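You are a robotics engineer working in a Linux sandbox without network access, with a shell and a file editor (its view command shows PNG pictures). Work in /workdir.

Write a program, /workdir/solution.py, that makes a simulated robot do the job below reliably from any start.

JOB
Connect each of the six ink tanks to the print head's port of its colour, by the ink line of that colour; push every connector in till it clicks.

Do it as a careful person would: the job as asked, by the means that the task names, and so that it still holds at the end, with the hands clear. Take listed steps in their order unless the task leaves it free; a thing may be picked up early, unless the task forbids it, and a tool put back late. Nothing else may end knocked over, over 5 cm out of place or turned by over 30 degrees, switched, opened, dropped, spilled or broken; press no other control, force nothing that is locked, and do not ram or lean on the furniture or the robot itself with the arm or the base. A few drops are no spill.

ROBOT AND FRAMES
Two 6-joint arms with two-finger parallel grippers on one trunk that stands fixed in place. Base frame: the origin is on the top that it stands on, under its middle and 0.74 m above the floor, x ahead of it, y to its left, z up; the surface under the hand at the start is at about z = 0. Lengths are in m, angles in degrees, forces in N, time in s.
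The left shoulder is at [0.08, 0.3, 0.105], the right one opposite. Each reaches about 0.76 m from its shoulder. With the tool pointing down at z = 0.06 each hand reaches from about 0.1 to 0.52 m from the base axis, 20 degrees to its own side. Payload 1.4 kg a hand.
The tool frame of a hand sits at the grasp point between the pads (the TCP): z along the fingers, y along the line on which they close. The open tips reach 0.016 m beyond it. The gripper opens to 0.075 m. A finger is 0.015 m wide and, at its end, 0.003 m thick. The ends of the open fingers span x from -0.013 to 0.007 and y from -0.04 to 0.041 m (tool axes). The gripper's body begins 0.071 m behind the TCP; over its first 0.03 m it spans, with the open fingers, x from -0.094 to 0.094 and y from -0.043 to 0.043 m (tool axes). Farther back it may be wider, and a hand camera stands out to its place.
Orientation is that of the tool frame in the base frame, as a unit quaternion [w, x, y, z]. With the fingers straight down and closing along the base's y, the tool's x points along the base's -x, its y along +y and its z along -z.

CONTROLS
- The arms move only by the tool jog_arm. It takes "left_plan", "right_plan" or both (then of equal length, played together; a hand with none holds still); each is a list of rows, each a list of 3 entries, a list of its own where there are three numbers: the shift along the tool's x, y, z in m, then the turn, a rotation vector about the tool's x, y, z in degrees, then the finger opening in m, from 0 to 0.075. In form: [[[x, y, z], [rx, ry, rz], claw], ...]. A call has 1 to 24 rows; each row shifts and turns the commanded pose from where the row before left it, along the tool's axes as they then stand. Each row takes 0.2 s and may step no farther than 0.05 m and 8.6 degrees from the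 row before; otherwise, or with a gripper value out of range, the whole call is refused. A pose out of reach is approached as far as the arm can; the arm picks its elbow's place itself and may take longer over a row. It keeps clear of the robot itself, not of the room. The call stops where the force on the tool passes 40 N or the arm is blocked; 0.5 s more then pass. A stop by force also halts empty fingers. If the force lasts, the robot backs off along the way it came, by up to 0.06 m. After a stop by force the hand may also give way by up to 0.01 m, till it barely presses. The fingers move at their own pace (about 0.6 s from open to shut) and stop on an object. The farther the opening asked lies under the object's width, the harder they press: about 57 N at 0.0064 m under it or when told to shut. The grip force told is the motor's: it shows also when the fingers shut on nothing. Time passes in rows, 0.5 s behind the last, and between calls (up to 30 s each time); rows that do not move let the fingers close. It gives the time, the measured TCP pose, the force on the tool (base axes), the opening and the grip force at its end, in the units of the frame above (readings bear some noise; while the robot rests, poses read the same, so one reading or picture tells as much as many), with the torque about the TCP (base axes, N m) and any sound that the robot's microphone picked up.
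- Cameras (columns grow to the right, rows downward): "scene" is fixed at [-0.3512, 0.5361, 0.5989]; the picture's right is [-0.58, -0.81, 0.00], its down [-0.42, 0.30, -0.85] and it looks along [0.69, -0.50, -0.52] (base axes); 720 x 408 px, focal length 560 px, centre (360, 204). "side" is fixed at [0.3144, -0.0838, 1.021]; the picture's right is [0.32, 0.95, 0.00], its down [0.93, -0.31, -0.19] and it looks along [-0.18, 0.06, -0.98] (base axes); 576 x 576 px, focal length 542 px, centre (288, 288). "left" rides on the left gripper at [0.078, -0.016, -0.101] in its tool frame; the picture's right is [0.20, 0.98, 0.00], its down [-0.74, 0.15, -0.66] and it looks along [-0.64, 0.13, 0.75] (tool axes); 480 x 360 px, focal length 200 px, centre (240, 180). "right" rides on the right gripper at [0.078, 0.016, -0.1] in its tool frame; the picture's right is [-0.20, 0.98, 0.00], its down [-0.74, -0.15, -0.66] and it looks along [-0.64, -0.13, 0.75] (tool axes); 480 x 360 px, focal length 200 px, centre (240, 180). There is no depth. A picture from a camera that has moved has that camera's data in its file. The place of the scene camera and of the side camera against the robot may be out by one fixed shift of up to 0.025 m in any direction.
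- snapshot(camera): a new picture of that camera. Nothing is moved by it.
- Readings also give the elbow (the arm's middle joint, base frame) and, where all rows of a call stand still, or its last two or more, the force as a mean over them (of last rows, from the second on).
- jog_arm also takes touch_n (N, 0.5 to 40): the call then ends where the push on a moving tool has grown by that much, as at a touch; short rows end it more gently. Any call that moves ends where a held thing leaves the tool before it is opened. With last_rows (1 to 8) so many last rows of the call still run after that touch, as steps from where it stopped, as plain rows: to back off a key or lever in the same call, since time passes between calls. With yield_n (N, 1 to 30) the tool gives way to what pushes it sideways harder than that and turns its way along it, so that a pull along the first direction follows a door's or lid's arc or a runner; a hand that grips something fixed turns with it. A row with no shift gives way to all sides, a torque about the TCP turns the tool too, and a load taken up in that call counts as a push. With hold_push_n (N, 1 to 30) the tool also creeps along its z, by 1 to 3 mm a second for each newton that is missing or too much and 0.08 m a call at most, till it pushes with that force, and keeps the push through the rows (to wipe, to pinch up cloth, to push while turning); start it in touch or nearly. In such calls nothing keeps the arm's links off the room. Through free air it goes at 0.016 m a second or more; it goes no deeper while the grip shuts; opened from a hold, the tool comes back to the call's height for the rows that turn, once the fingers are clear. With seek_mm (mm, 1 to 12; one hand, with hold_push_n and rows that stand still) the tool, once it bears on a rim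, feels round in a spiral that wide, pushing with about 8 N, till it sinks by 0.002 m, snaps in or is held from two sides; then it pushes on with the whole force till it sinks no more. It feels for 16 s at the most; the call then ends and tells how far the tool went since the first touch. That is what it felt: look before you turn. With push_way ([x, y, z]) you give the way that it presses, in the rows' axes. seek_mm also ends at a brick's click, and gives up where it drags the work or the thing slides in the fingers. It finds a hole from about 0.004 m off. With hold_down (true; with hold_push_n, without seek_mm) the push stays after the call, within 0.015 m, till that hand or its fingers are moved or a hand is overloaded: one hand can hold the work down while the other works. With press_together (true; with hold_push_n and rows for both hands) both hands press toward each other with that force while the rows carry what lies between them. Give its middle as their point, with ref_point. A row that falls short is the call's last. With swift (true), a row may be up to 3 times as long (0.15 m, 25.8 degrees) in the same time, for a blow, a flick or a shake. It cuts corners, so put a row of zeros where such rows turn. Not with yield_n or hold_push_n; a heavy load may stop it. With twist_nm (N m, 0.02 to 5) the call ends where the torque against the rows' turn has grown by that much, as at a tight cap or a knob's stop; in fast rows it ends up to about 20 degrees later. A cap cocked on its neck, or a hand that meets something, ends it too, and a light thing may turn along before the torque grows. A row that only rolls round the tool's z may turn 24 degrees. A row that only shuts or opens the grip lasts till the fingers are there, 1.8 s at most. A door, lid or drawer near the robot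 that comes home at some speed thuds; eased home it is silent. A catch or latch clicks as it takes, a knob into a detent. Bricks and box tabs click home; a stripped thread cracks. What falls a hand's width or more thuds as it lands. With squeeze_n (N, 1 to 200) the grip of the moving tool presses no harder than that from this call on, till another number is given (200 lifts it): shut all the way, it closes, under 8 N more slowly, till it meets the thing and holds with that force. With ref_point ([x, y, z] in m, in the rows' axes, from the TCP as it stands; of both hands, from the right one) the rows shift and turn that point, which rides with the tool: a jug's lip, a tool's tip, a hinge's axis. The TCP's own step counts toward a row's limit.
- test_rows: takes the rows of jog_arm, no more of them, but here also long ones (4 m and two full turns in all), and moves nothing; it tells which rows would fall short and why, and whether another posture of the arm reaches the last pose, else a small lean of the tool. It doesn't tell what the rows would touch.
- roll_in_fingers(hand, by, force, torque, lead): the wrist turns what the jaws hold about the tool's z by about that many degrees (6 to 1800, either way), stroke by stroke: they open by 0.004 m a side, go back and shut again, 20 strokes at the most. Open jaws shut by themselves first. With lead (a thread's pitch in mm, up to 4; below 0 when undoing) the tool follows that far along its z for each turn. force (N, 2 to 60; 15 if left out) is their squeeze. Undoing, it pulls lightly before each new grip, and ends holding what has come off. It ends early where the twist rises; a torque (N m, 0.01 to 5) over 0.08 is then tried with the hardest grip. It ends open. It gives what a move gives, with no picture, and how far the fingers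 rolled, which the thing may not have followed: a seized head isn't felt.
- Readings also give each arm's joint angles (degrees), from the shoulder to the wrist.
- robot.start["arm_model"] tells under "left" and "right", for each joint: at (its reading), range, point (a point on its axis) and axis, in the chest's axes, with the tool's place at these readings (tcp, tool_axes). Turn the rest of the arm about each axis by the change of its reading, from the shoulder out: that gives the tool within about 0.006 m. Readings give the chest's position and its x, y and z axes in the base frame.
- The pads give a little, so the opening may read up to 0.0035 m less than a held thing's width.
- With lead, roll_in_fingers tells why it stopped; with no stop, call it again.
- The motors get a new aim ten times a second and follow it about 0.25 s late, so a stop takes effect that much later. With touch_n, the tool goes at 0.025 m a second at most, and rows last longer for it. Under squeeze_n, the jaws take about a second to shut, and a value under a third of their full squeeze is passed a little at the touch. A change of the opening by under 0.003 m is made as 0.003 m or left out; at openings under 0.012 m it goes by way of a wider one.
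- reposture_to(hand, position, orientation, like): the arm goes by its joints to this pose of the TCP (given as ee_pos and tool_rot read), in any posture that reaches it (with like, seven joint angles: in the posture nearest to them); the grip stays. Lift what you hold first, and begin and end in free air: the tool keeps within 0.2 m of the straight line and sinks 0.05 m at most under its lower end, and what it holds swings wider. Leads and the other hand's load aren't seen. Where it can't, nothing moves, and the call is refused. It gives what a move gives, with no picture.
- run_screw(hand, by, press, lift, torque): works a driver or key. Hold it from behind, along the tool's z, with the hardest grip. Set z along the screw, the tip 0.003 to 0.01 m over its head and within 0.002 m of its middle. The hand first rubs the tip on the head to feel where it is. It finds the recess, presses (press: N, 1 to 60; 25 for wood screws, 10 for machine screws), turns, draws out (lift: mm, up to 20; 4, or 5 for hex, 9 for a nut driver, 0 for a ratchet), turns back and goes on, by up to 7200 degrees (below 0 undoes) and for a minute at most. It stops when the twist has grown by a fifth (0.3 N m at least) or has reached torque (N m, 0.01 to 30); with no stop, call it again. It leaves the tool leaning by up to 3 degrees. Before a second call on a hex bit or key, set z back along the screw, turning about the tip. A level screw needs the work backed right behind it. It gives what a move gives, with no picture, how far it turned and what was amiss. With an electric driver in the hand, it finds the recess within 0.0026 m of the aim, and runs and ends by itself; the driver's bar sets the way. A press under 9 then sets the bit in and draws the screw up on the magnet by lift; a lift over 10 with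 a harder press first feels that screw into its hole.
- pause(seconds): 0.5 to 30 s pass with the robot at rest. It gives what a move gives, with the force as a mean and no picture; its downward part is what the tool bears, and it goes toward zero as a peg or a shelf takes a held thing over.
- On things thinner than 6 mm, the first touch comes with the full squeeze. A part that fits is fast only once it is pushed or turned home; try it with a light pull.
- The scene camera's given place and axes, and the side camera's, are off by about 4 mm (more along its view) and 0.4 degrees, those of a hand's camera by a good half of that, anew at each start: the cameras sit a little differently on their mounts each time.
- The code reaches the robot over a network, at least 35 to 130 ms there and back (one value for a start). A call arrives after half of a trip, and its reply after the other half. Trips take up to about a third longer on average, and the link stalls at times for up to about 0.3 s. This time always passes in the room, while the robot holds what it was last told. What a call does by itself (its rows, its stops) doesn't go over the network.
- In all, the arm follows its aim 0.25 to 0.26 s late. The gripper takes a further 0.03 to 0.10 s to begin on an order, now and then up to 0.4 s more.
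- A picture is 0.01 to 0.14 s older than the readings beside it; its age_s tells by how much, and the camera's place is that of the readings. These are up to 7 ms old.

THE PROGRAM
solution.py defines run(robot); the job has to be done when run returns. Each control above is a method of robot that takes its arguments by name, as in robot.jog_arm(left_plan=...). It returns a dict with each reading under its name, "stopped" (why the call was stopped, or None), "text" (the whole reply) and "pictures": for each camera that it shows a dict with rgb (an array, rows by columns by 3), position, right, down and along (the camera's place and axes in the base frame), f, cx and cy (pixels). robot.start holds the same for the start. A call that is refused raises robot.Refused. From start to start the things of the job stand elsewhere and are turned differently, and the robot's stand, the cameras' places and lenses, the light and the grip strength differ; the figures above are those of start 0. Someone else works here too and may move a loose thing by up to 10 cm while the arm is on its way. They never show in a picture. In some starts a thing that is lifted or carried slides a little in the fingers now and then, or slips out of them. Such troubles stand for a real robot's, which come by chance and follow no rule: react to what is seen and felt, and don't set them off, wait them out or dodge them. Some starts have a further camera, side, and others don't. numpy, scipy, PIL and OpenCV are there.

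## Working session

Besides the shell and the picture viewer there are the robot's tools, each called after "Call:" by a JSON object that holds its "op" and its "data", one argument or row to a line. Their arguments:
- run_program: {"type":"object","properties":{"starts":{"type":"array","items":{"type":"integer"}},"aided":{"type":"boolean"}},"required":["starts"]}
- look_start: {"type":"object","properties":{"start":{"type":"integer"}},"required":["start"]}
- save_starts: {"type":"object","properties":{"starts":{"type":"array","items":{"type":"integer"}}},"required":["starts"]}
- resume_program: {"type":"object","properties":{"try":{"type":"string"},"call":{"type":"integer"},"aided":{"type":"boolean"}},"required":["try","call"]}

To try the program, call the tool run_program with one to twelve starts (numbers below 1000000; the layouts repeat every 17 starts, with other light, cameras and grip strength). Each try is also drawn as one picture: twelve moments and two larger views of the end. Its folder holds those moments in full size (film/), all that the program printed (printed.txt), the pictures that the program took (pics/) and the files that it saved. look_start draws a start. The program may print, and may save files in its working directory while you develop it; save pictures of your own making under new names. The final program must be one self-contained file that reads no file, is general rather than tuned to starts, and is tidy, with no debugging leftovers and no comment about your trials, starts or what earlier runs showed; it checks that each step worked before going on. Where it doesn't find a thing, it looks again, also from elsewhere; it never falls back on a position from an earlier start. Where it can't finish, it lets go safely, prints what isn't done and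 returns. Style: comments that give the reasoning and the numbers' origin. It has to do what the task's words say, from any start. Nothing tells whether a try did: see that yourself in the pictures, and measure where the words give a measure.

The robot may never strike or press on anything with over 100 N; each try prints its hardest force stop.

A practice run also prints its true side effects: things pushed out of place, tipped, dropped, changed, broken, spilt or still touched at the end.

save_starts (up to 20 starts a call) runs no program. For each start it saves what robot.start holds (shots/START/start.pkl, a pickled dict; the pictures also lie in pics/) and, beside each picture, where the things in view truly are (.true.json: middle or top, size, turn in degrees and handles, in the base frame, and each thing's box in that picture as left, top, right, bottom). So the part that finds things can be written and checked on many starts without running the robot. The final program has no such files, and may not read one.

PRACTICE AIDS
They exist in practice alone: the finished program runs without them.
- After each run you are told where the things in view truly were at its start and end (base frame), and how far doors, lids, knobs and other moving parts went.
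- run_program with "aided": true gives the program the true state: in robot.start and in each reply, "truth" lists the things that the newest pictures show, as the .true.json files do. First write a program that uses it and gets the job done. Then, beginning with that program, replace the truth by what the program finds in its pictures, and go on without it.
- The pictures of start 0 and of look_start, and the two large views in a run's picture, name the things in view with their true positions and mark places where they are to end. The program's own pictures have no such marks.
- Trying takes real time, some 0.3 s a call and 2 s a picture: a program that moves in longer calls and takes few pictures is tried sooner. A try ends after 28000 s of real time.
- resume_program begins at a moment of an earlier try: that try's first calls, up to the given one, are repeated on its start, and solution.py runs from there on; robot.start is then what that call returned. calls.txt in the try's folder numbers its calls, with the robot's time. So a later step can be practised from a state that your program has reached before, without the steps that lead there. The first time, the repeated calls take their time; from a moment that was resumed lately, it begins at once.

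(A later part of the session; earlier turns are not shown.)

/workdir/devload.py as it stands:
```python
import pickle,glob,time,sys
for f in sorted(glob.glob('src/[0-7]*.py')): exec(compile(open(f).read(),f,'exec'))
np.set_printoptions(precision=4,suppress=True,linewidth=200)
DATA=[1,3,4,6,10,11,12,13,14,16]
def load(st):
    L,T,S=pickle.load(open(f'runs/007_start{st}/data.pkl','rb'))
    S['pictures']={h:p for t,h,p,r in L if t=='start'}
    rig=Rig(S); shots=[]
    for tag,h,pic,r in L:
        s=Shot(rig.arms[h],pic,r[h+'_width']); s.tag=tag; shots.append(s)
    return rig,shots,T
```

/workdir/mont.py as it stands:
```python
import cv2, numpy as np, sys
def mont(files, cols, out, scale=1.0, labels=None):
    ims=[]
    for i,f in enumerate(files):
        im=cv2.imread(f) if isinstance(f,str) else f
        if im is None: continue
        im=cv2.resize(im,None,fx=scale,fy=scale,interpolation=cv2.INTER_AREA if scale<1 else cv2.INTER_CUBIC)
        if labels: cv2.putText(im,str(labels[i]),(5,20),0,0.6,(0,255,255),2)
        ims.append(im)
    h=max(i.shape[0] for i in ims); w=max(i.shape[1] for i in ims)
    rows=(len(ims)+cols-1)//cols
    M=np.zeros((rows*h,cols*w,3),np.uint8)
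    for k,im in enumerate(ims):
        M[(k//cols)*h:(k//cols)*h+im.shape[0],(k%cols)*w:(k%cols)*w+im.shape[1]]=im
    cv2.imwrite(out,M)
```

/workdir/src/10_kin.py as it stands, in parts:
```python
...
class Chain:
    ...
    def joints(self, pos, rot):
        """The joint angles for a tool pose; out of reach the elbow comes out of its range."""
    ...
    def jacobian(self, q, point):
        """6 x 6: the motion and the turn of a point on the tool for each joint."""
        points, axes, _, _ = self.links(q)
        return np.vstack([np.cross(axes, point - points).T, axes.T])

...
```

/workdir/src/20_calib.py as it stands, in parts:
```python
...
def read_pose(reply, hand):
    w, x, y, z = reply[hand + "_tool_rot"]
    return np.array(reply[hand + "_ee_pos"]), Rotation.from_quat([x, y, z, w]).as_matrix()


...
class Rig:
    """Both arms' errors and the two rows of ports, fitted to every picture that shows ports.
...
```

```bash
cd /workdir && cut -c1-200 runs/008_start6/dev.txt | grep -v '^at' | head -80; echo; cut -c1-170 runs/008_start1/dev.txt | grep -v '^pull' | head -62
```

```text
boxes True [[ 0.4441  0.1239  0.0184]
 [ 0.4502 -0.2061  0.02  ]] [['cyan', 'magenta', 'yellow', 'black', 'orange', 'green'], ['magenta', 'cyan', 'black', 'yellow', 'green', 'orange']]
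left orange [0.346 0.343 0.008] 85.0
touch [0.3452 0.3361 0.0173] [0.3453 0.335  0.012 ]
grip [0.3445 0.3358 0.0173] 0.0138
{'name': 'orange connector', 'centre': [0.342, 0.343, 0.008], 'size': [0.015, 0.015, 0.05], 'yaw': -6.0, 'tilt': 90, 'foot_top_z': [0.0, 0.015]}
in hand [0.0016 0.0031 0.0119] [-0.7371  0.      0.6758]
travel True
   in tip [-0.8  5.  -1.5] yt [ 0.8 40.3] truth [ 2.4 -8.8  1. ] (-90.0, 88) F [-12.8, 3.9, 1.1]  
   in tip [-1.6  4.3  0.9] yt [ 0.6 40.8] truth [ 1.4 -8.8  2. ] (-91.0, 84) F [-10.1, 6.8, -2.6]  
   in tip [-2.2  3.6 -0.9] yt [ 0.7 40.7] truth [ 1.4 -8.8  2. ] (-90.0, 86) F [-13.6, 7.0, 5.7]  
   in tip [-1.9  3.1 -4.1] yt [ 0.9 40.5] truth [ 2.4 -8.8  0. ] (-90.0, 90) F [-12.1, 8.0, 6.0]  
   in tip [-2.1  3.3 -4. ] yt [ 0.5 40.6] truth [ 2.4 -8.8  0. ] (-90.0, 91) F [-10.7, 7.3, 5.7]  
   in tip [-2.2  3.2 -5.9] yt [ 1.1 40.8] truth [ 2.4 -8.8 -1. ] (-89.0, 93) F [-13.8, 8.7, 10.2]  
   in tip [-2.3  3.2 -7.8] yt [ 1.1 40.5] truth [ 2.4 -8.8 -2. ] (-89.0, 95) F [-15.2, 6.9, 14.8]  
   in tip [-2.1  3.3 -8.8] yt [ 1.3 40.7] truth [ 2.4 -8.8 -2. ] (-89.0, 96) F [-15.9, 7.9, 16.6]  
   in tip [ -6.6 -14.2  -4.1] yt [-1.4 38.6] truth [ -6.1 -29.9   0. ] (-93.0, 88) F [-13.6, 1.8, 2.1]  
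   in tip [-6.   1.9 -4.2] yt [ 0.1 39.4] truth [ -5.9 -14.9  -1. ] (-91.0, 89) F [-17.2, -0.1, 3.2]  
   in tip [-2.8  4.7  1.1] yt [ 0.8 40.4] truth [-1.8 -9.   2. ] (-91.0, 85) F [-11.5, 7.5, -4.5]  
   in tip [-2.8  4.   1. ] yt [ 0.8 40.3] truth [-1.8 -9.   3. ] (-90.0, 84) F [-15.5, 9.5, -2.7]  
   in tip [-2.6  4.   1.4] yt [ 0.8 40.4] truth [-1.8 -9.   3. ] (-90.0, 83) F [-13.0, 8.9, -3.6]  
   in tip [-1.2  4.7  1.4] yt [ 0.1 40.7] truth [ 0.2 -9.   3. ] (-91.0, 83) F [-13.6, 7.3, -0.2]  
   in tip [-1.5  5.5  3.4] yt [ 0.9 40.3] truth [ 0.2 -9.   4. ] (-91.0, 78) F [-11.4, 5.3, -0.4]  
final 3.8 2.3 tip [-4.   3.   3.5] yt [ 1.  43.1] truth [ 0.2 -9.   3. ] (-90.0, 81) F [-0.6, 4.2, -4.9]  
push 4 tip [-3.   4.3  3.3] yt [ 1.2 42.6] truth [ 0.3 -9.1  3. ] (-90.0, 81) F [-5.3, 5.1, -3.3]  
push 8 tip [-2.2  5.4  2.4] yt [ 1.3 42.1] truth [ 0.3 -9.1  4. ] (-90.0, 80) F [-8.8, 5.6, 1.0]  
push 12 tip [-1.6  5.8  1.9] yt [ 0.9 41.1] truth [ 0.3 -9.1  4. ] (-91.0, 79) F [-13.9, 5.4, 3.9]  
push 16 tip [-1.1  6.1  2. ] yt [ 0.8 40.4] truth [ 0.3 -9.1  4. ] (-91.0, 79) F [-15.3, 3.7, 5.9]  
push 20 tip [ 0.2  6.5 -0. ] yt [ 0.5 39.4] truth [ 1.3 -9.1  3. ] (-91.0, 81) F [-16.1, 5.3, 6.7]  
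push 24 tip [ 1.3  6.6 -2.8] yt [ 0.3 38.8] truth [ 2.3 -9.1  1. ] (-91.0, 87) F [-16.1, 5.1, 7.3]  
push 28 tip [ 2.3  6.7 -3.9] yt [-0.1 38. ] truth [ 3.3 -8.1  1. ] (-91.0, 88) F [-14.5, 0.2, 8.5]  
push 32 tip [ 5.6  6.7 -4.4] yt [-0.  37.7] truth [ 6.3 -8.2  1. ] (-91.0, 88) F [-15.0, 2.6, 5.8]  {'heard': 'snap'}
force: 50.5
left_joint angles: [39.9, 18.6, 0.0, 104.5, 26.1, 110.5, 36.3]
left_elbow: [0.14, 0.2329, 0.3551]
right_ee_pos: [0.2229, -0.4838, 0.1751]
right_tool_rot: [0.138, 0.255, 0.956, -0.041]
right_ft_force: [0.3, -0.4, -0.7]
right_wrist_torque: [0.01, -0.02, 0.01]
right_width: 0.0
right_finger_force: 39.2
right_joint angles: [-48.5, -10.1, 0.0, 101.7, 72.6, 85.2, -18.0]
right_elbow: [0.0431, -0.2799, 0.365]
left joints allow a turn about the tool's z of: [160.0, -80.0]
chest position: [0.0, -0.0001, 0.1049]
chest axes: [[1.0, 0.0, 0.0001], [0.0, 1.0, 0.0], [-0.0001, 0.0, 1.0]]
heard: snap
pull 4 tip [ 6.1  6.3 -4.1] yt [-0.1 38.4] truth [ 7.3 -9.2  0. ] (-91.0, 89) F [-8.3, -0.1, 6.8]  
pull 8 tip [ 5.8  5.9 -3.7] yt [ 0.1 39.1] truth [ 7.3 -9.2  0. ] (-91.0, 90) F [-4.1, -0.8, 3.9]  
pull 12 tip [ 5.7  5.6 -3.5] yt [ 0.3 39.8] truth [ 7.3 -9.2  0. ] (-91.0, 91) F [-0.7, -1.1, 0.6]  
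pull 16 tip [ 4.5  3.7 -3.2] yt [ 0.5 40.4] truth [ 7.3 -9.2  0. ] (-91.0, 91) F [1.9, -1.8, -2.0]  
pull 20 tip [ 4.2  3.2 -2.5] yt [ 0.6 41. ] truth [ 7.3 -9.2  0. ] (-90.0, 92) F [5.5, -2.4, -5.5]  
pull 24 tip [ 3.9  2.9 -2. ] yt [ 0.9 41.7] truth [ 7.3 -9.2 -1. ] (-90.0, 92) F [8.5, -2.8, -8.3]  
pull 28 tip [3.  2.3 0.2] yt [ 1.4 43. ] truth [ 7.3 -9.2  1. ] (-90.0, 89) F [11.0, -3.3, -11.1]  
pull 32 tip [2.7 2.1 1.2] yt [ 1.6 43.6] truth [ 7.3 -9.2  1. ] (-89.0, 88) F [14.6, -3.6, -13.6]  
pull 36 tip [2.  1.8 2.5] yt [ 2.1 44.5] truth [ 7.3 -9.2  1. ] (-89.0, 87) F [18.4, -3.2, -16.2]  
pull 40 tip [1.6 1.5 3.3] yt [ 2.2 45.1] truth [ 6.3 -9.2  1. ] (-89.0, 87) F [22.8, -2.0, -22.2]  
pull 44 tip [1.1 0.9 4. ] yt [ 2.3 45.8] truth [ 6.3 -9.2  1. ] (-89.0, 87) F [25.9, -3.5, -22.4]  
pull 48 tip [2.6 3.2 1.8] yt [ 2.7 46. ] truth [ 6.3 -9.2  1. ] (-89.0, 87) F [3.8, 0.4, -5.8] stopped in row 2 (left hand): the force  {'stops so far': '1, the hardest at 40 N'}

boxes True [[ 0.4355  0.1717  0.0128]
 [ 0.4399 -0.1582  0.0148]] [['cyan', 'magenta', 'yellow', 'black', 'orange', 'green'], ['magenta', 'cyan', 'black', 'yellow', 'green', 'orange']]
left green [0.322 0.398 0.008] 94.0
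touch [0.3217 0.3911 0.0165] [0.3226 0.39   0.012 ]
grip [0.3227 0.3903 0.0168] 0.014
{'name': 'green connector', 'centre': [0.328, 0.398, 0.008], 'size': [0.015, 0.015, 0.05], 'yaw': 3.0, 'tilt': 90, 'foot_top_z': [0.0, 0.015]}
in hand [ 0.001  -0.0058  0.0117] [-0.7312 -0.      0.6821]
travel True
at 0 3 tip [-8.   0.9  1.1] yt [ 0.5 42.3] truth [ 2.8 -0.4  2. ] (-90.0, 90) F [-3.9, 0.9, -1.7]  
   in tip [-6.8  1.4 -4.5] yt [-0.4 39.5] truth [ 2.8 -0.4 -2. ] (-92.0, 87) F [-14.5, 2.3, 3.5]  
at 0 2 tip [-7.1  1.5  0.3] yt [ 0.6 42.6] truth [ 2.8 -0.4  1. ] (-90.0, 90) F [-11.3, 2.2, 1.0]  
   in tip [-5.7  0.4 -5.9] yt [-0.3 39.6] truth [ 2.8 -2.4 -4. ] (-92.0, 87) F [-19.3, 3.9, 3.3]  
at 0 0 tip [-6.3  0.1 -0.7] yt [ 0.5 42.4] truth [ 2.8 -2.4  0. ] (-91.0, 90) F [-12.2, 1.7, -1.9]  
   in tip [ 2.3 -2.7 -0.2] yt [-0.3 41.5] truth [10.8 -5.5  1. ] (-92.0, 88) F [-17.7, 2.7, 3.0]  
at 0 -2 tip [-0.6 -4.5  1.3] yt [ 1. 44.] truth [10.8 -6.5  0. ] (-90.0, 91) F [9.9, -7.4, -16.6]  
   in tip [ 0.6 -2.6  0.1] yt [ 0.3 41.8] truth [10.8 -6.5  1. ] (-91.0, 88) F [-6.6, -3.0, -5.9]  
at 0 -3 tip [-3.6 -2.6 -0.7] yt [ 0.7 43.5] truth [ 7.8 -6.5  0. ] (-90.0, 90) F [5.2, -4.3, -8.8]  
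   in tip [-1.1 -1.  -1.8] yt [-0.1 41.7] truth [ 8.8 -5.5  1. ] (-91.0, 88) F [-10.8, -5.6, 3.5]  
at 0 -4 tip [-3.7 -0.9 -2.7] yt [ 0.8 43.3] truth [ 8.8 -6.5  0. ] (-90.0, 90) F [0.1, -6.6, -1.8]  
   in tip [-0.3 -0.  -3.7] yt [-0.2 41.5] truth [ 9.8 -5.5  1. ] (-92.0, 89) F [-15.5, -5.0, 12.8]  
at 0 -6 tip [-3.1 -0.7 -3.8] yt [ 1.  43.4] truth [ 9.8 -6.5  0. ] (-90.0, 91) F [1.6, -8.3, 2.6]  
   in tip [-1.4  1.3 -6. ] yt [-0.2 41. ] truth [ 9.8 -5.5  0. ] (-92.0, 89) F [-16.7, -8.0, 17.4]  
at 0 -8 tip [-3.4 -0.4 -5.7] yt [ 1.2 43.6] truth [ 9.8 -6.5 -1. ] (-90.0, 91) F [0.9, -8.1, 11.4]  
   in tip [ -2.4   2.  -10.9] yt [ 0.2 41.1] truth [10.8 -6.5  0. ] (-91.0, 90) F [-14.5, -7.6, 19.7]  
at -4 0 tip [-9.7  2.9 -2.6] yt [ 0.7 42.1] truth [ 2.9  3.6 -1. ] (-90.0, 90) F [-4.3, 4.4, -0.9]  
   in tip [-7.3  2.6 -9.9] yt [-0.2 39.5] truth [ 2.8  0.6 -8. ] (-91.0, 87) F [-10.3, 2.6, 0.9]  
at -3 0 tip [-5.2 -5.1 -0.4] yt [ 0.5 43. ] truth [ 5.8 -6.5  0. ] (-90.0, 90) F [-3.9, 1.5, -4.5]  
   in tip [-0.  -3.8 -1.3] yt [-0.  41.3] truth [ 9.8 -6.5  1. ] (-91.0, 89) F [-13.3, 3.4, 3.8]  
at -2 0 tip [-4.  -5.6  0.7] yt [ 0.5 43. ] truth [ 7.8 -6.5  0. ] (-90.0, 90) F [8.6, -5.0, -14.6]  
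   in tip [-2.1 -2.6 -0.8] yt [-0.3 41. ] truth [ 7.8 -5.5  1. ] (-91.0, 88) F [-8.8, -1.7, -3.1]  
at 0 0 tip [-7.7 11.3 -1.6] yt [ 1.5 42.5] truth [3.  9.6 0. ] (-89.0, 89) F [-4.3, 0.8, -0.5]  
   in tip [-6.9 10.  -9. ] yt [ 0.3 39.6] truth [ 2.9  7.6 -6. ] (-91.0, 86) F [-12.3, 3.3, 2.0]  
at 2 0 tip [-7.3  2.9 -1.4] yt [ 0.6 42.2] truth [2.9 1.6 0. ] (-90.0, 89) F [-9.7, 5.7, 0.8]  
   in tip [-6.3 -0.7 -8.3] yt [-0.9 39.5] truth [ 2.8 -2.4 -7. ] (-92.0, 86) F [-17.0, 4.5, 2.9]  
at 3 0 tip [-4.5 -2.5  0.4] yt [ 0.3 43.1] truth [ 5.8 -5.5  0. ] (-91.0, 90) F [-2.2, -2.0, -7.1]  
   in tip [ 0.8 -1.6 -0.4] yt [-0.  41.4] truth [ 9.8 -5.5  1. ] (-91.0, 88) F [-14.6, -2.1, 0.6]  
at 4 0 tip [-2.8 -0.6  2.2] yt [ 1.  43.4] truth [ 8.8 -6.5  1. ] (-90.0, 88) F [12.7, -15.7, -18.5]  
   in tip [-0.8 -0.1  1.4] yt [-0.4 41.4] truth [ 8.8 -5.5  2. ] (-92.0, 85) F [-5.1, -10.8, -8.4]  
final 0.0 0.0 tip [-3.6 -0.5  1.3] yt [ 1.  43.5] truth [ 8.8 -6.5  1. ] (-90.0, 87) F [7.9, -10.1, -12.6]  
push 4 tip [-3.1  0.1  1.4] yt [ 0.8 43.1] truth [ 8.8 -6.5  2. ] (-91.0, 86) F [3.3, -12.0, -12.3]  
push 8 tip [-3.   0.6  1.1] yt [ 0.4 42.4] truth [ 8.8 -5.5  2. ] (-91.0, 85) F [-1.3, -10.9, -9.0]  
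push 12 tip [-2.2  0.8  0.5] yt [-0.  41.9] truth [ 8.8 -5.5  2. ] (-92.0, 85) F [-4.6, -10.4, -4.4]  
push 16 tip [-1.2  1.   0.5] yt [-0.4 41.3] truth [ 8.8 -5.5  2. ] (-92.0, 84) F [-9.4, -10.2, -0.4]  
push 20 tip [-0.7  1.4  0.3] yt [-0.8 40.7] truth [ 8.8 -5.5  2. ] (-93.0, 83) F [-12.5, -10.7, 3.2]  
push 24 tip [-0.   1.6 -0.5] yt [-1.3 40. ] truth [ 8.8 -5.5  3. ] (-93.0, 83) F [-17.1, -8.6, 5.8]  
push 28 tip [ 0.4  2.1 -0.8] yt [-1.4 39.3] truth [ 8.8 -5.5  3. ] (-93.0, 82) F [-20.0, -10.0, 9.1]  
push 32 tip [ 0.7  2.4 -1.3] yt [-1.7 38.7] truth [ 8.8 -5.5  3. ] (-93.0, 82) F [-22.6, -10.6, 12.5]  
push 36 tip [ 1.3  3.  -2.2] yt [-1.7 37.9] truth [ 8.8 -5.5  3. ] (-94.0, 82) F [-26.4, -9.6, 17.8]  
push 40 tip [ 1.5  3.2 -3. ] yt [-2.1 37. ] truth [ 8.8 -5.5  3. ] (-94.0, 82) F [-28.8, -10.8, 20.0]  
push 44 tip [ 1.3  3.5 -4.7] yt [-2.6 36.2] truth [ 8.8 -4.5  2. ] (-94.0, 83) F [-30.2, -11.2, 21.0]  
push 48 tip [-1.8 -2.7 -2.5] yt [-3.3 35.9] truth [ 8.8 -4.5  2. ] (-94.0, 83) F [-11.3, -1.5, 8.6] stopped in row 2 (left hand): the force  {'stops so far': '1, the hard
58, -0.039]
right_ft_force: [0.5, 0.3, 0.3]
right_wrist_torque: [-0.01, 0.01, 0.02]
right_width: 0.0
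right_finger_force: 41.4
right_joint angles: [-48.7, -10.3, 0.0, 102.1, 72.6, 84.9, -18.7]
right_elbow: [0.0419, -0.2791, 0.365]
left joints allow a turn about the tool's z of: [160.0, -80.0]
chest position: [0.0002, 0.0001, 0.105]
chest axes: [[1.0, 0.0, 0.0002], [0.0, 1.0, 0.0], [-0.0002, 0.0, 1.0]]
stops so far: 1, the hardest at 46 N
```

```bash
cd /workdir && for s in 3 13 16 4; do echo == $s; grep -E '^(touch|grip|in hand|left|right|   in|push|final)' runs/008_start$s/dev.txt | grep -v '^left_\|^right_\|joints allow' | sed 's/  */ /g' | cut -c1-135 | awk 'NR<5 || /push|final/ || NR%2==0' | head -26; done; grep -c heard runs/008_start*/dev.txt
```

```text
== 3
right cyan [ 0.306 -0.354 0.008] -87.0
touch [ 0.3055 -0.3474 0.0162] [ 0.3056 -0.346 0.012 ]
grip [ 0.3057 -0.346 0.0171] 0.0137
in hand [ 0.0008 -0.0022 0.0124] [-0.7294 0. 0.684 ]
 in tip [ 8.9 -0.5 2.8] yt [ 1.4 43.3] truth [ 3.5 -11.5 6. ] (89.0, 92) F [-2.2, -1.5, 0.1] 
 in tip [ 7.3 -2.2 -2.4] yt [ 1.5 42.9] truth [ 2.5 -12.5 1. ] (89.0, 91) F [-3.3, -2.2, -0.6] 
 in tip [ 8.2 -1.5 -5.1] yt [ 0.9 43.3] truth [ 2.5 -11.5 -2. ] (89.0, 92) F [-2.3, -2.5, -0.5] 
 in tip [ 7.4 0.4 -6.6] yt [ 1.1 43.5] truth [ 2.5 -10.5 -4. ] (89.0, 92) F [-2.5, -1.7, 0.7] 
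 in tip [ 8.5 -4.8 -3.6] yt [ 1.2 43.2] truth [ 3.3 -14.5 0. ] (89.0, 92) F [-3.7, -2.2, 0.1] 
 in tip [ 9.3 -1.1 -3.3] yt [ 1.3 43. ] truth [ 4.4 -11.6 0. ] (89.0, 91) F [-4.5, -2.7, -0.7] 
 in tip [ 8.5 0.4 -3.6] yt [ 1.2 43.2] truth [ 3.5 -9.5 -1. ] (89.0, 91) F [-3.7, -3.2, -0.9] 
final -0.2 -3.0 tip [-5.4 -1.1 -3.1] yt [ 1.7 43.1] truth [-10.6 -11.1 -1. ] (90.0, 91) F [2.7, 2.6, -0.1] 
push 4 tip [-2. -0.3 -1.7] yt [ 1.7 43.3] truth [ -7.5 -10.2 1. ] (90.0, 92) F [-4.2, -2.3, 0.1] 
push 8 tip [ 3.2 -0.8 -0.8] yt [ 1.7 43.3] truth [ -2.6 -11.3 2. ] (90.0, 92) F [-3.6, -2.6, -0.4] 
push 12 tip [ 6.9 0.2 -0.3] yt [ 1.8 43.4] truth [ 1.5 -10.4 3. ] (90.0, 92) F [-1.8, -2.7, -1.3] 
push 16 tip [11. 0.5 0.1] yt [ 1.8 43.4] truth [ 5.5 -9.6 3. ] (90.0, 92) F [-3.9, -1.9, -0.9] 
push 20 tip [13.2 -0.6 -2.1] yt [ 2. 42.8] truth [ 7.5 -10.6 1. ] (90.0, 91) F [-4.4, -1.6, -0.5] 
push 24 tip [15.2 -1.4 -3.3] yt [ 1.9 42.6] truth [ 9.4 -11.7 1. ] (90.0, 88) F [-5.1, -2.8, 1.0] 
push 28 tip [17.3 -1.5 -3.5] yt [ 1.9 42.5] truth [ 11.4 -11.7 1. ] (90.0, 88) F [-7.6, -3.4, 1.9] 
push 32 tip [18.1 -1.7 -4.2] yt [ 2.1 41.6] truth [ 12.4 -11.8 1. ] (90.0, 87) F [-11.2, -2.5, 5.6] 
push 36 tip [18.3 -2.1 -4.8] yt [ 2.1 41. ] truth [ 12.4 -11.8 1. ] (91.0, 86) F [-15.1, -2.3, 10.5] 
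push 40 tip [18.4 -2.4 -5.4] yt [ 2.4 40.1] truth [ 12.4 -11.8 2. ] (91.0, 86) F [-20.4, -3.3, 16.6] 
push 44 tip [18.6 -2.9 -6.6] yt [ 2.7 39.2] truth [ 12.4 -11.8 2. ] (91.0, 85) F [-24.1, -1.7, 20.6] 
push 48 tip [18.6 -3.3 -7.5] yt [ 2.8 38.5] truth [ 12.4 -11.8 2. ] (91.0, 84) F [-26.0, -2.2, 19.2] 
push 52 tip [18. -3.9 -9.9] yt [ 2.7 37.4] truth [ 11.4 -12.7 2. ] (92.0, 84) F [-30.1, -2.8, 20.4] 
push 56 tip [ 17.9 -4.2 -10.9] yt [ 2.9 36.9] truth [ 11.4 -12.7 2. ] (92.0, 84) F [-31.5, -1.6, 22.2] 
== 13
right cyan [ 0.346 -0.356 0.008] -85.0
touch [ 0.3456 -0.3491 0.017 ] [ 0.3453 -0.348 0.012 ]
grip [ 0.3459 -0.3488 0.0183] 0.0143
in hand [0.0017 0.0084 0.0134] [-0.7258 0. 0.6879]
 in tip [-7. -1.5 -4.4] yt [-0.5 39.9] truth [ 0.4 4.9 -3. ] (92.0, 87) F [-19.3, -2.3, 2.9] 
 in tip [-5.6 -0.7 -4.4] yt [-0.9 40.6] truth [ 0.3 6.9 -4. ] (92.0, 87) F [-27.1, -2.1, 4.2] 
 in tip [-4.8 -1.5 -7.2] yt [-1.2 40.7] truth [ 0.3 6.9 -7. ] (91.0, 87) F [-30.9, -1.5, 5.4] 
 in tip [ -4.4 -1.2 -11. ] yt [-1.3 40.7] truth [ 0.3 6.9 -11. ] (91.0, 87) F [-32.3, -2.3, 5.8] 
 in tip [-4.6 -4.7 -6.7] yt [-1.4 40.8] truth [ 0.3 4.4 -7. ] (92.0, 88) F [-36.1, 0.7, 5.0] 
 in tip [-4.5 -3. -6.3] yt [-1.2 40.9] truth [ 0.3 4.4 -7. ] (91.0, 88) F [-36.2, -2.6, 4.8] 
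 in tip [ -8.3 1.7 -15. ] yt [-0.1 39.2] truth [ 0.2 7.4 -13. ] (92.0, 87) F [-16.8, -3.0, 2.6] {'stops so far': '1, the hardest at 40 
final -2.2 -5.2 tip [-7.3 0.1 -5.7] yt [-1.1 42.9] truth [ 0.2 7.4 -6. ] (91.0, 90) F [-18.6, -1.8, -1.7] {'stops so far': '1, the hard
push 4 tip [-7.3 -0.5 -6.3] yt [-0.8 42.3] truth [ 0.1 7.2 -6. ] (92.0, 90) F [-22.0, 0.9, 0.2] {'stops so far': '1, the hardest at 40 
== 16
left green [0.222 0.355 0.008] 91.0
touch [0.2226 0.3477 0.0167] [0.2221 0.347 0.012 ]
grip [0.2221 0.3467 0.0177] 0.0141
in hand [0.0009 0.001 0.0132] [-0.7305 -0. 0.6829]
 in tip [ 4.6 1. -0.8] yt [-0.9 41.8] truth [5.5 3.4 2. ] (-90.0, 89) F [-4.7, 2.2, -1.4] 
 in tip [ 5.2 1.4 -2.3] yt [-1.2 42.7] truth [6.5 4.4 0. ] (-90.0, 90) F [-4.5, 2.4, -1.5] 
 in tip [ 3.8 0.8 -6.1] yt [-0.9 42.3] truth [ 4.5 3.3 -3. ] (-90.0, 90) F [-12.2, 2.3, 4.6] 
 in tip [ 3.3 0.7 -10.4] yt [-1.2 42. ] truth [ 4.5 3.3 -8. ] (-90.0, 90) F [-5.6, 2.3, 0.0] 
 in tip [ 5.6 1.6 -3. ] yt [-0.3 43.1] truth [7.4 4.4 0. ] (-89.0, 91) F [-4.6, 1.4, 1.2] 
 in tip [ 6.1 1.9 -2.7] yt [-0.5 43.3] truth [7.4 4.4 0. ] (-90.0, 91) F [-5.1, 1.9, 0.4] 
 in tip [ 6.4 2.2 -3.3] yt [-1.2 42.9] truth [7.4 4.4 0. ] (-90.0, 91) F [-6.8, 1.7, 2.0] 
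final 2.3 -3.0 tip [-4.8 1.3 -3.1] yt [-1. 43.] truth [-1.6 5.2 -1. ] (-90.0, 91) F [-0.5, 1.7, -1.7] 
push 4 tip [-0.8 3.5 -2.6] yt [-0.9 43. ] truth [0.3 6.3 0. ] (-90.0, 91) F [-2.2, 1.6, -1.2] 
push 8 tip [ 2.6 2.9 -2.6] yt [-0.9 43. ] truth [4.3 5.3 0. ] (-90.0, 91) F [-3.1, 2.1, 0.2] 
push 12 tip [ 6.4 2.3 -2.9] yt [-1.1 42.9] truth [7.3 4.4 0. ] (-90.0, 90) F [-5.8, 1.9, 1.3] 
push 16 tip [ 9.2 2.3 -3.1] yt [-1.3 42.5] truth [10.3 4.4 0. ] (-90.0, 90) F [-8.1, 3.0, 2.5] 
push 20 tip [10.5 2.3 -3.5] yt [-1.5 41.9] truth [11.3 4.5 0. ] (-91.0, 90) F [-10.1, 1.4, 5.2] 
push 24 tip [11.7 2.9 -3.9] yt [-1.7 41.5] truth [12.3 4.5 0. ] (-91.0, 89) F [-13.9, 1.9, 10.4] 
push 28 tip [12.5 3.1 -4.4] yt [-1.9 40.8] truth [13.3 4.5 0. ] (-91.0, 89) F [-17.0, 1.5, 12.9] 
push 32 tip [13.5 3.9 -4.7] yt [-1.7 40.5] truth [13.3 4.5 1. ] (-91.0, 88) F [-25.9, 0.6, 13.6] 
push 36 tip [12.8 2.9 -3.7] yt [-1.2 40.4] truth [13.3 4.5 1. ] (-90.0, 88) F [-6.1, -1.1, 4.1] stopped in row 3 (left hand): the force
== 4
right cyan [ 0.259 -0.359 0.008] -91.0
touch [ 0.2579 -0.3543 0.0332] [ 0.2591 -0.351 0.012 ]
grip [ 0.2576 -0.3514 0.0339] 0.0
in hand [0.0124 0.0018 0.0245] [-0.7346 0. 0.6785]
 in tip [ 9. -1.4 3.2] yt [-0.4 43. ] truth [-170.9 -210. -32. ] (-1.0, 90) F [-2.1, -0.7, 0.0] {'stops so far': '1, the hardest at 48 
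 in tip [ 8.2 -1. -2.7] yt [-0.1 42.7] truth [-170.9 -210. -32. ] (-1.0, 90) F [-4.0, -0.7, -0.3] {'stops so far': '1, the hardest at 4
 in tip [ 7.5 -0.9 -6.5] yt [-0.4 42.3] truth [-170.9 -210. -32. ] (-1.0, 90) F [-3.3, -1.2, -1.6] {'stops so far': '1, the hardest at 
 in tip [ 8.1 -1.5 -7.8] yt [-0.6 42.7] truth [-170.9 -210. -32. ] (-1.0, 90) F [-4.2, -1.5, -1.0] {'stops so far': '1, the hardest at 
 in tip [ 9. -4.3 -0.8] yt [-0.4 42.9] truth [-171.2 -209.9 -32. ] (-1.0, 90) F [-3.8, -0.5, -0.1] {'stops so far': '1, the hardest at 
 in tip [ 7.7 -0.5 -2.8] yt [-0.5 42.4] truth [-171.2 -209.9 -32. ] (-1.0, 90) F [-2.9, -1.3, -0.7] {'stops so far': '1, the hardest at
 in tip [ 8.4 1.4 -0.9] yt [-0.2 43.1] truth [-171.2 -209.9 -32. ] (-1.0, 90) F [-2.7, -1.4, 0.4] {'stops so far': '1, the hardest at 4
final 0.0 -2.1 tip [-3.9 -0. -1.5] yt [ 0.1 42.9] truth [-171.2 -209.9 -32. ] (-1.0, 90) F [-0.7, 0.1, 0.0] {'stops so far': '1, the ha
push 4 tip [-0.4 -0.3 -2. ] yt [ 0.1 42.8] truth [-171. -209.9 -32. ] (-1.0, 90) F [-4.0, -2.1, -0.6] {'stops so far': '1, the hardest 
runs/008_start1/dev.txt:0
runs/008_start13/dev.txt:0
runs/008_start16/dev.txt:0
runs/008_start3/dev.txt:0
runs/008_start4/dev.txt:0
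runs/008_start6/dev.txt:2
```

```bash
cd /workdir && cat > t5.py <<'E'
exec(open('devload.py').read())
for st in (1,3,6,16,13):
    d=pickle.load(open(f'runs/008_start{st}/shots.pkl','rb')); rig=Rig(d['start'])
    h,a,rec=pickle.load(open(f'runs/008_start{st}/push.pkl','rb')); ch=rig.arms[h].chain
    X=[];Y=[]
    for p,R,r in rec:
        if r['stopped']: break
        pm,Rm=read_pose(r,h); qm=ch.joints(pm,Rm); qc=ch.joints(p,R)
        tau=ch.jacobian(qm,pm).T@np.r_[r[h+'_ft_force'],r[h+'_wrist_torque']]
        X.append(tau);Y.append(np.degrees(qm-qc))
    X=np.array(X);Y=np.array(Y)
    if len(X)<4: continue
    fits=[np.polyfit(X[:,j],Y[:,j],1,full=True) for j in range(6)]
    print(st,h,'deg/Nm',np.array([f[0][0] for f in fits]).round(2),'kp',np.array([57.3/f[0][0] for f in fits]).round(0),'rms',np.array([np.sqrt(f[1][0]/len(X)) for f in fits]).round(2),'range',np.ptp(X,axis=0).round(1))
    if st==3: print(np.c_[X,Y].round(2))
E
python3 t5.py; grep -n -i "stop" runs/008_start4/calls.txt | cut -c1-250 | head; sed -n 1,6p runs/008_start4/calls.txt | cut -c1-200
```

```text
1 left deg/Nm [ 0.11  0.19 -0.14  4.06  3.29  0.15] kp [ 543.  300. -408.   14.   17.  394.] rms [0.05 0.08 0.09 0.7  0.34 0.18] range [ 7.7 12.6  3.7  1.9  1.1  0.2]
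3 right deg/Nm [0.18 0.16 0.   5.01 3.1  3.3 ] kp [    316.     362. 1168474.      11.      18.      17.] rms [0.08 0.1  0.14 0.48 0.24 0.16] range [6.1 9.2 2.5 1.8 0.6 0.4]
[[ 0.01  0.16  1.39  0.92  0.09 -0.06  0.25 -0.23  0.05  0.04  0.28  0.11]
 [-0.22  0.36  1.5   0.95  0.13 -0.08 -0.   -0.27 -0.13  0.11  0.07  0.02]
 [-0.63  0.62  1.37  0.75  0.26 -0.09  0.11 -0.37 -0.09  0.03  0.05 -0.02]
 [ 0.08  0.5   1.57  0.92 -0.02 -0.02  0.14 -0.37 -0.18  0.14  0.07  0.01]
 [ 0.27  0.36  1.5   0.92 -0.01 -0.04  0.06 -0.28 -0.19  0.71 -0.16 -0.07]
 [-0.03 -0.19  1.36  0.99  0.15 -0.06  0.18 -0.42  0.08  0.94  0.01  0.09]
 [ 0.31 -0.47  1.73  1.34  0.03 -0.07  0.34 -0.64  0.28  1.19  0.09  0.15]
 [ 1.2  -1.8   1.22  1.46  0.02  0.    0.38 -0.75 -0.02  2.47 -0.26  0.29]
 [ 2.   -3.64  0.46  1.56 -0.01  0.04  0.54 -1.05  0.09  3.36 -0.38  0.53]
 [ 2.71 -5.92 -0.18  1.9  -0.01  0.06  0.69 -1.23 -0.09  4.63 -0.58  0.6 ]
 [ 3.91 -7.34 -0.78  2.06 -0.2   0.14  0.72 -1.42 -0.08  5.63 -0.99  0.47]
 [ 4.16 -7.3  -0.32  2.07 -0.2   0.21  0.87 -1.65 -0.02  6.59 -1.15  0.73]
 [ 4.75 -7.99  0.07  2.42 -0.25  0.29  1.04 -1.57 -0.18  7.95 -1.24  1.21]
 [ 5.46 -8.57 -0.25  2.5  -0.3   0.22  1.24 -1.93  0.22  8.48 -1.31  1.31]]
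6 left deg/Nm [0.1  0.07 0.22 1.62 2.41 1.3 ] kp [546. 823. 262.  35.  24.  44.] rms [0.06 0.06 0.26 1.88 0.43 0.13] range [3.9 4.7 2.8 1.  1.  0.2]
16 left deg/Nm [0.12 0.15 0.1  3.88 1.48 0.92] kp [464. 388. 602.  15.  39.  63.] rms [0.04 0.07 0.13 0.76 0.22 0.11] range [4.7 6.4 1.7 0.8 0.4 0.3]
1 1.2 s jog_arm
2 2.8 s jog_arm
3 4.2 s jog_arm
4 4.3 s snapshot
5 8.1 s jog_arm
6 8.2 s snapshot
```

View /workdir/runs/008_start3/film.png

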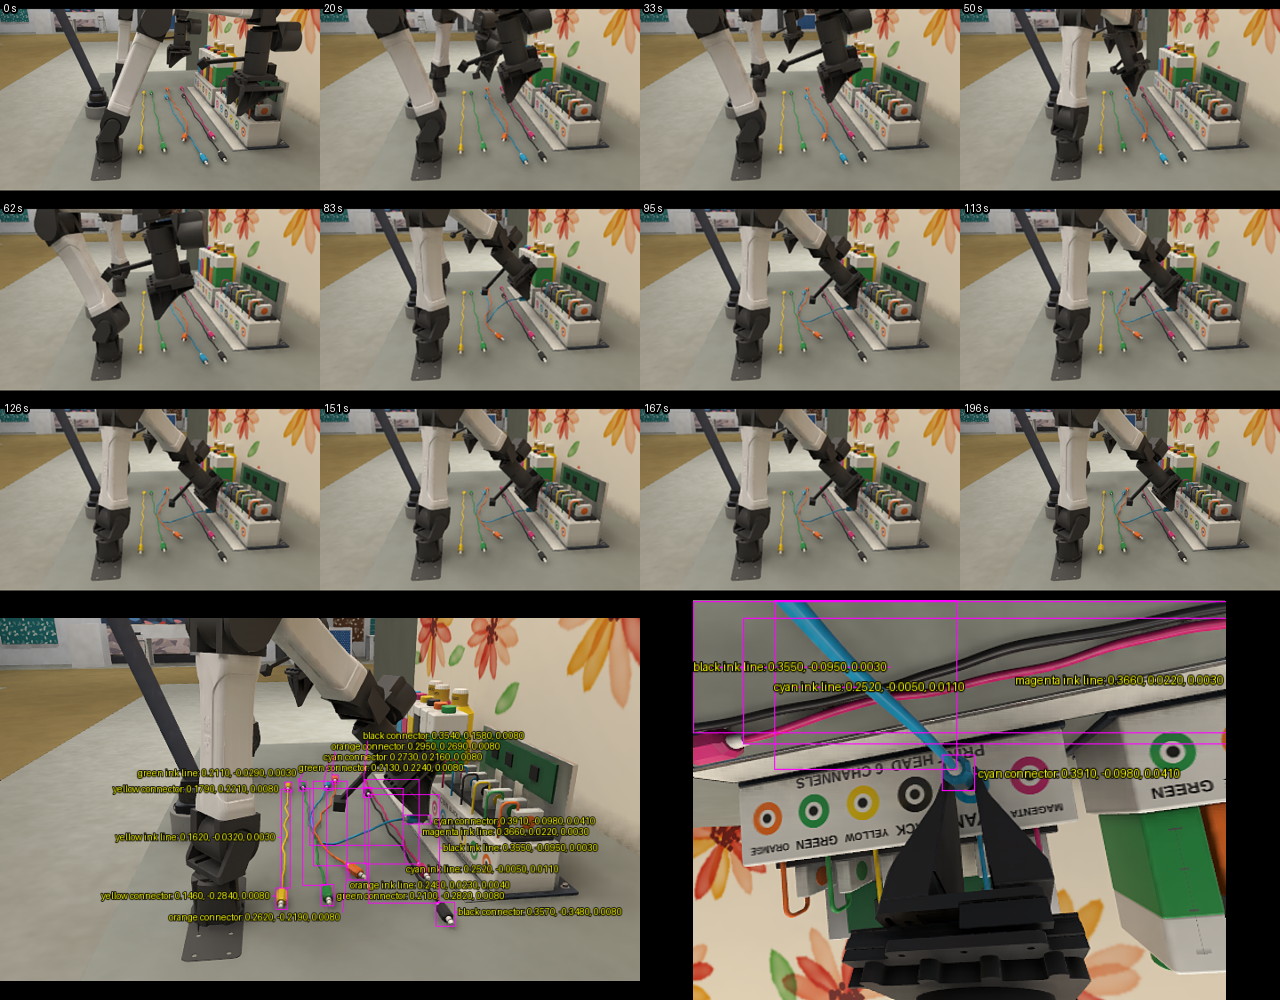

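```bash
cd /workdir && head -8 runs/008_start4/dev.txt | cut -c1-200; sed -n 44,62p runs/008_start4/calls.txt | cut -c1-200; cat runs/008_start4/printed.txt | head; cat > sh.py <<'E'
import sys,pickle,cv2
from mont import *
d=pickle.load(open(sys.argv[1]+'/shots.pkl','rb')); L=d['shots']
idx=eval(sys.argv[2]) if len(sys.argv)>2 else range(len(L))
idx=[i for i in idx if i<len(L)]
sc=float(sys.argv[3]) if len(sys.argv)>3 else 0.8
crop=len(sys.argv)>4
ims=[(L[i]['rgb'][70:220,150:350] if crop else L[i]['rgb'])[...,::-1].copy() for i in idx]
mont(ims,int(1700//(ims[0].shape[1]*sc)),'viz/a.png',sc,[f"{i} {L[i]['tag']}" for i in idx])
E
python3 sh.py runs/008_start4 "range(16,20)" 0.85; ls runs/008_start4/film
```

```text
boxes True [[ 0.4542  0.1133  0.0033]
 [ 0.4548 -0.2166  0.002 ]] [['cyan', 'magenta', 'yellow', 'black', 'orange', 'green'], ['magenta', 'cyan', 'black', 'yellow', 'green', 'orange']]
right cyan [ 0.259 -0.359  0.008] -91.0
touch [ 0.2579 -0.3543  0.0332] [ 0.2591 -0.351   0.012 ]
grip [ 0.2576 -0.3514  0.0339] 0.0
{'name': 'cyan connector', 'centre': [0.259, -0.359, 0.008], 'size': [0.015, 0.015, 0.05], 'yaw': -1.0, 'tilt': 90, 'foot_top_z': [0.001, 0.016]}
in hand [0.0124 0.0018 0.0245] [-0.7346  0.      0.6785]
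travel True
44 75.8 s jog_arm
45 75.9 s snapshot
46 76.9 s jog_arm
47 78.0 s jog_arm
48 78.1 s snapshot
49 79.1 s jog_arm
50 79.9 s jog_arm
51 80.9 s jog_arm
52 81.0 s snapshot
53 82.0 s jog_arm
54 82.1 s snapshot
55 86.9 s jog_arm
56 87.0 s snapshot
57 88.1 s jog_arm
58 88.9 s jog_arm
59 89.7 s jog_arm
60 89.8 s snapshot
61 90.6 s jog_arm
62 91.4 s jog_arm
00_0s.png
01_21s.png
02_32s.png
03_52s.png
04_65s.png
05_87s.png
06_98s.png
07_116s.png
08_130s.png
09_153s.png
10_172s.png
11_197s.png
```

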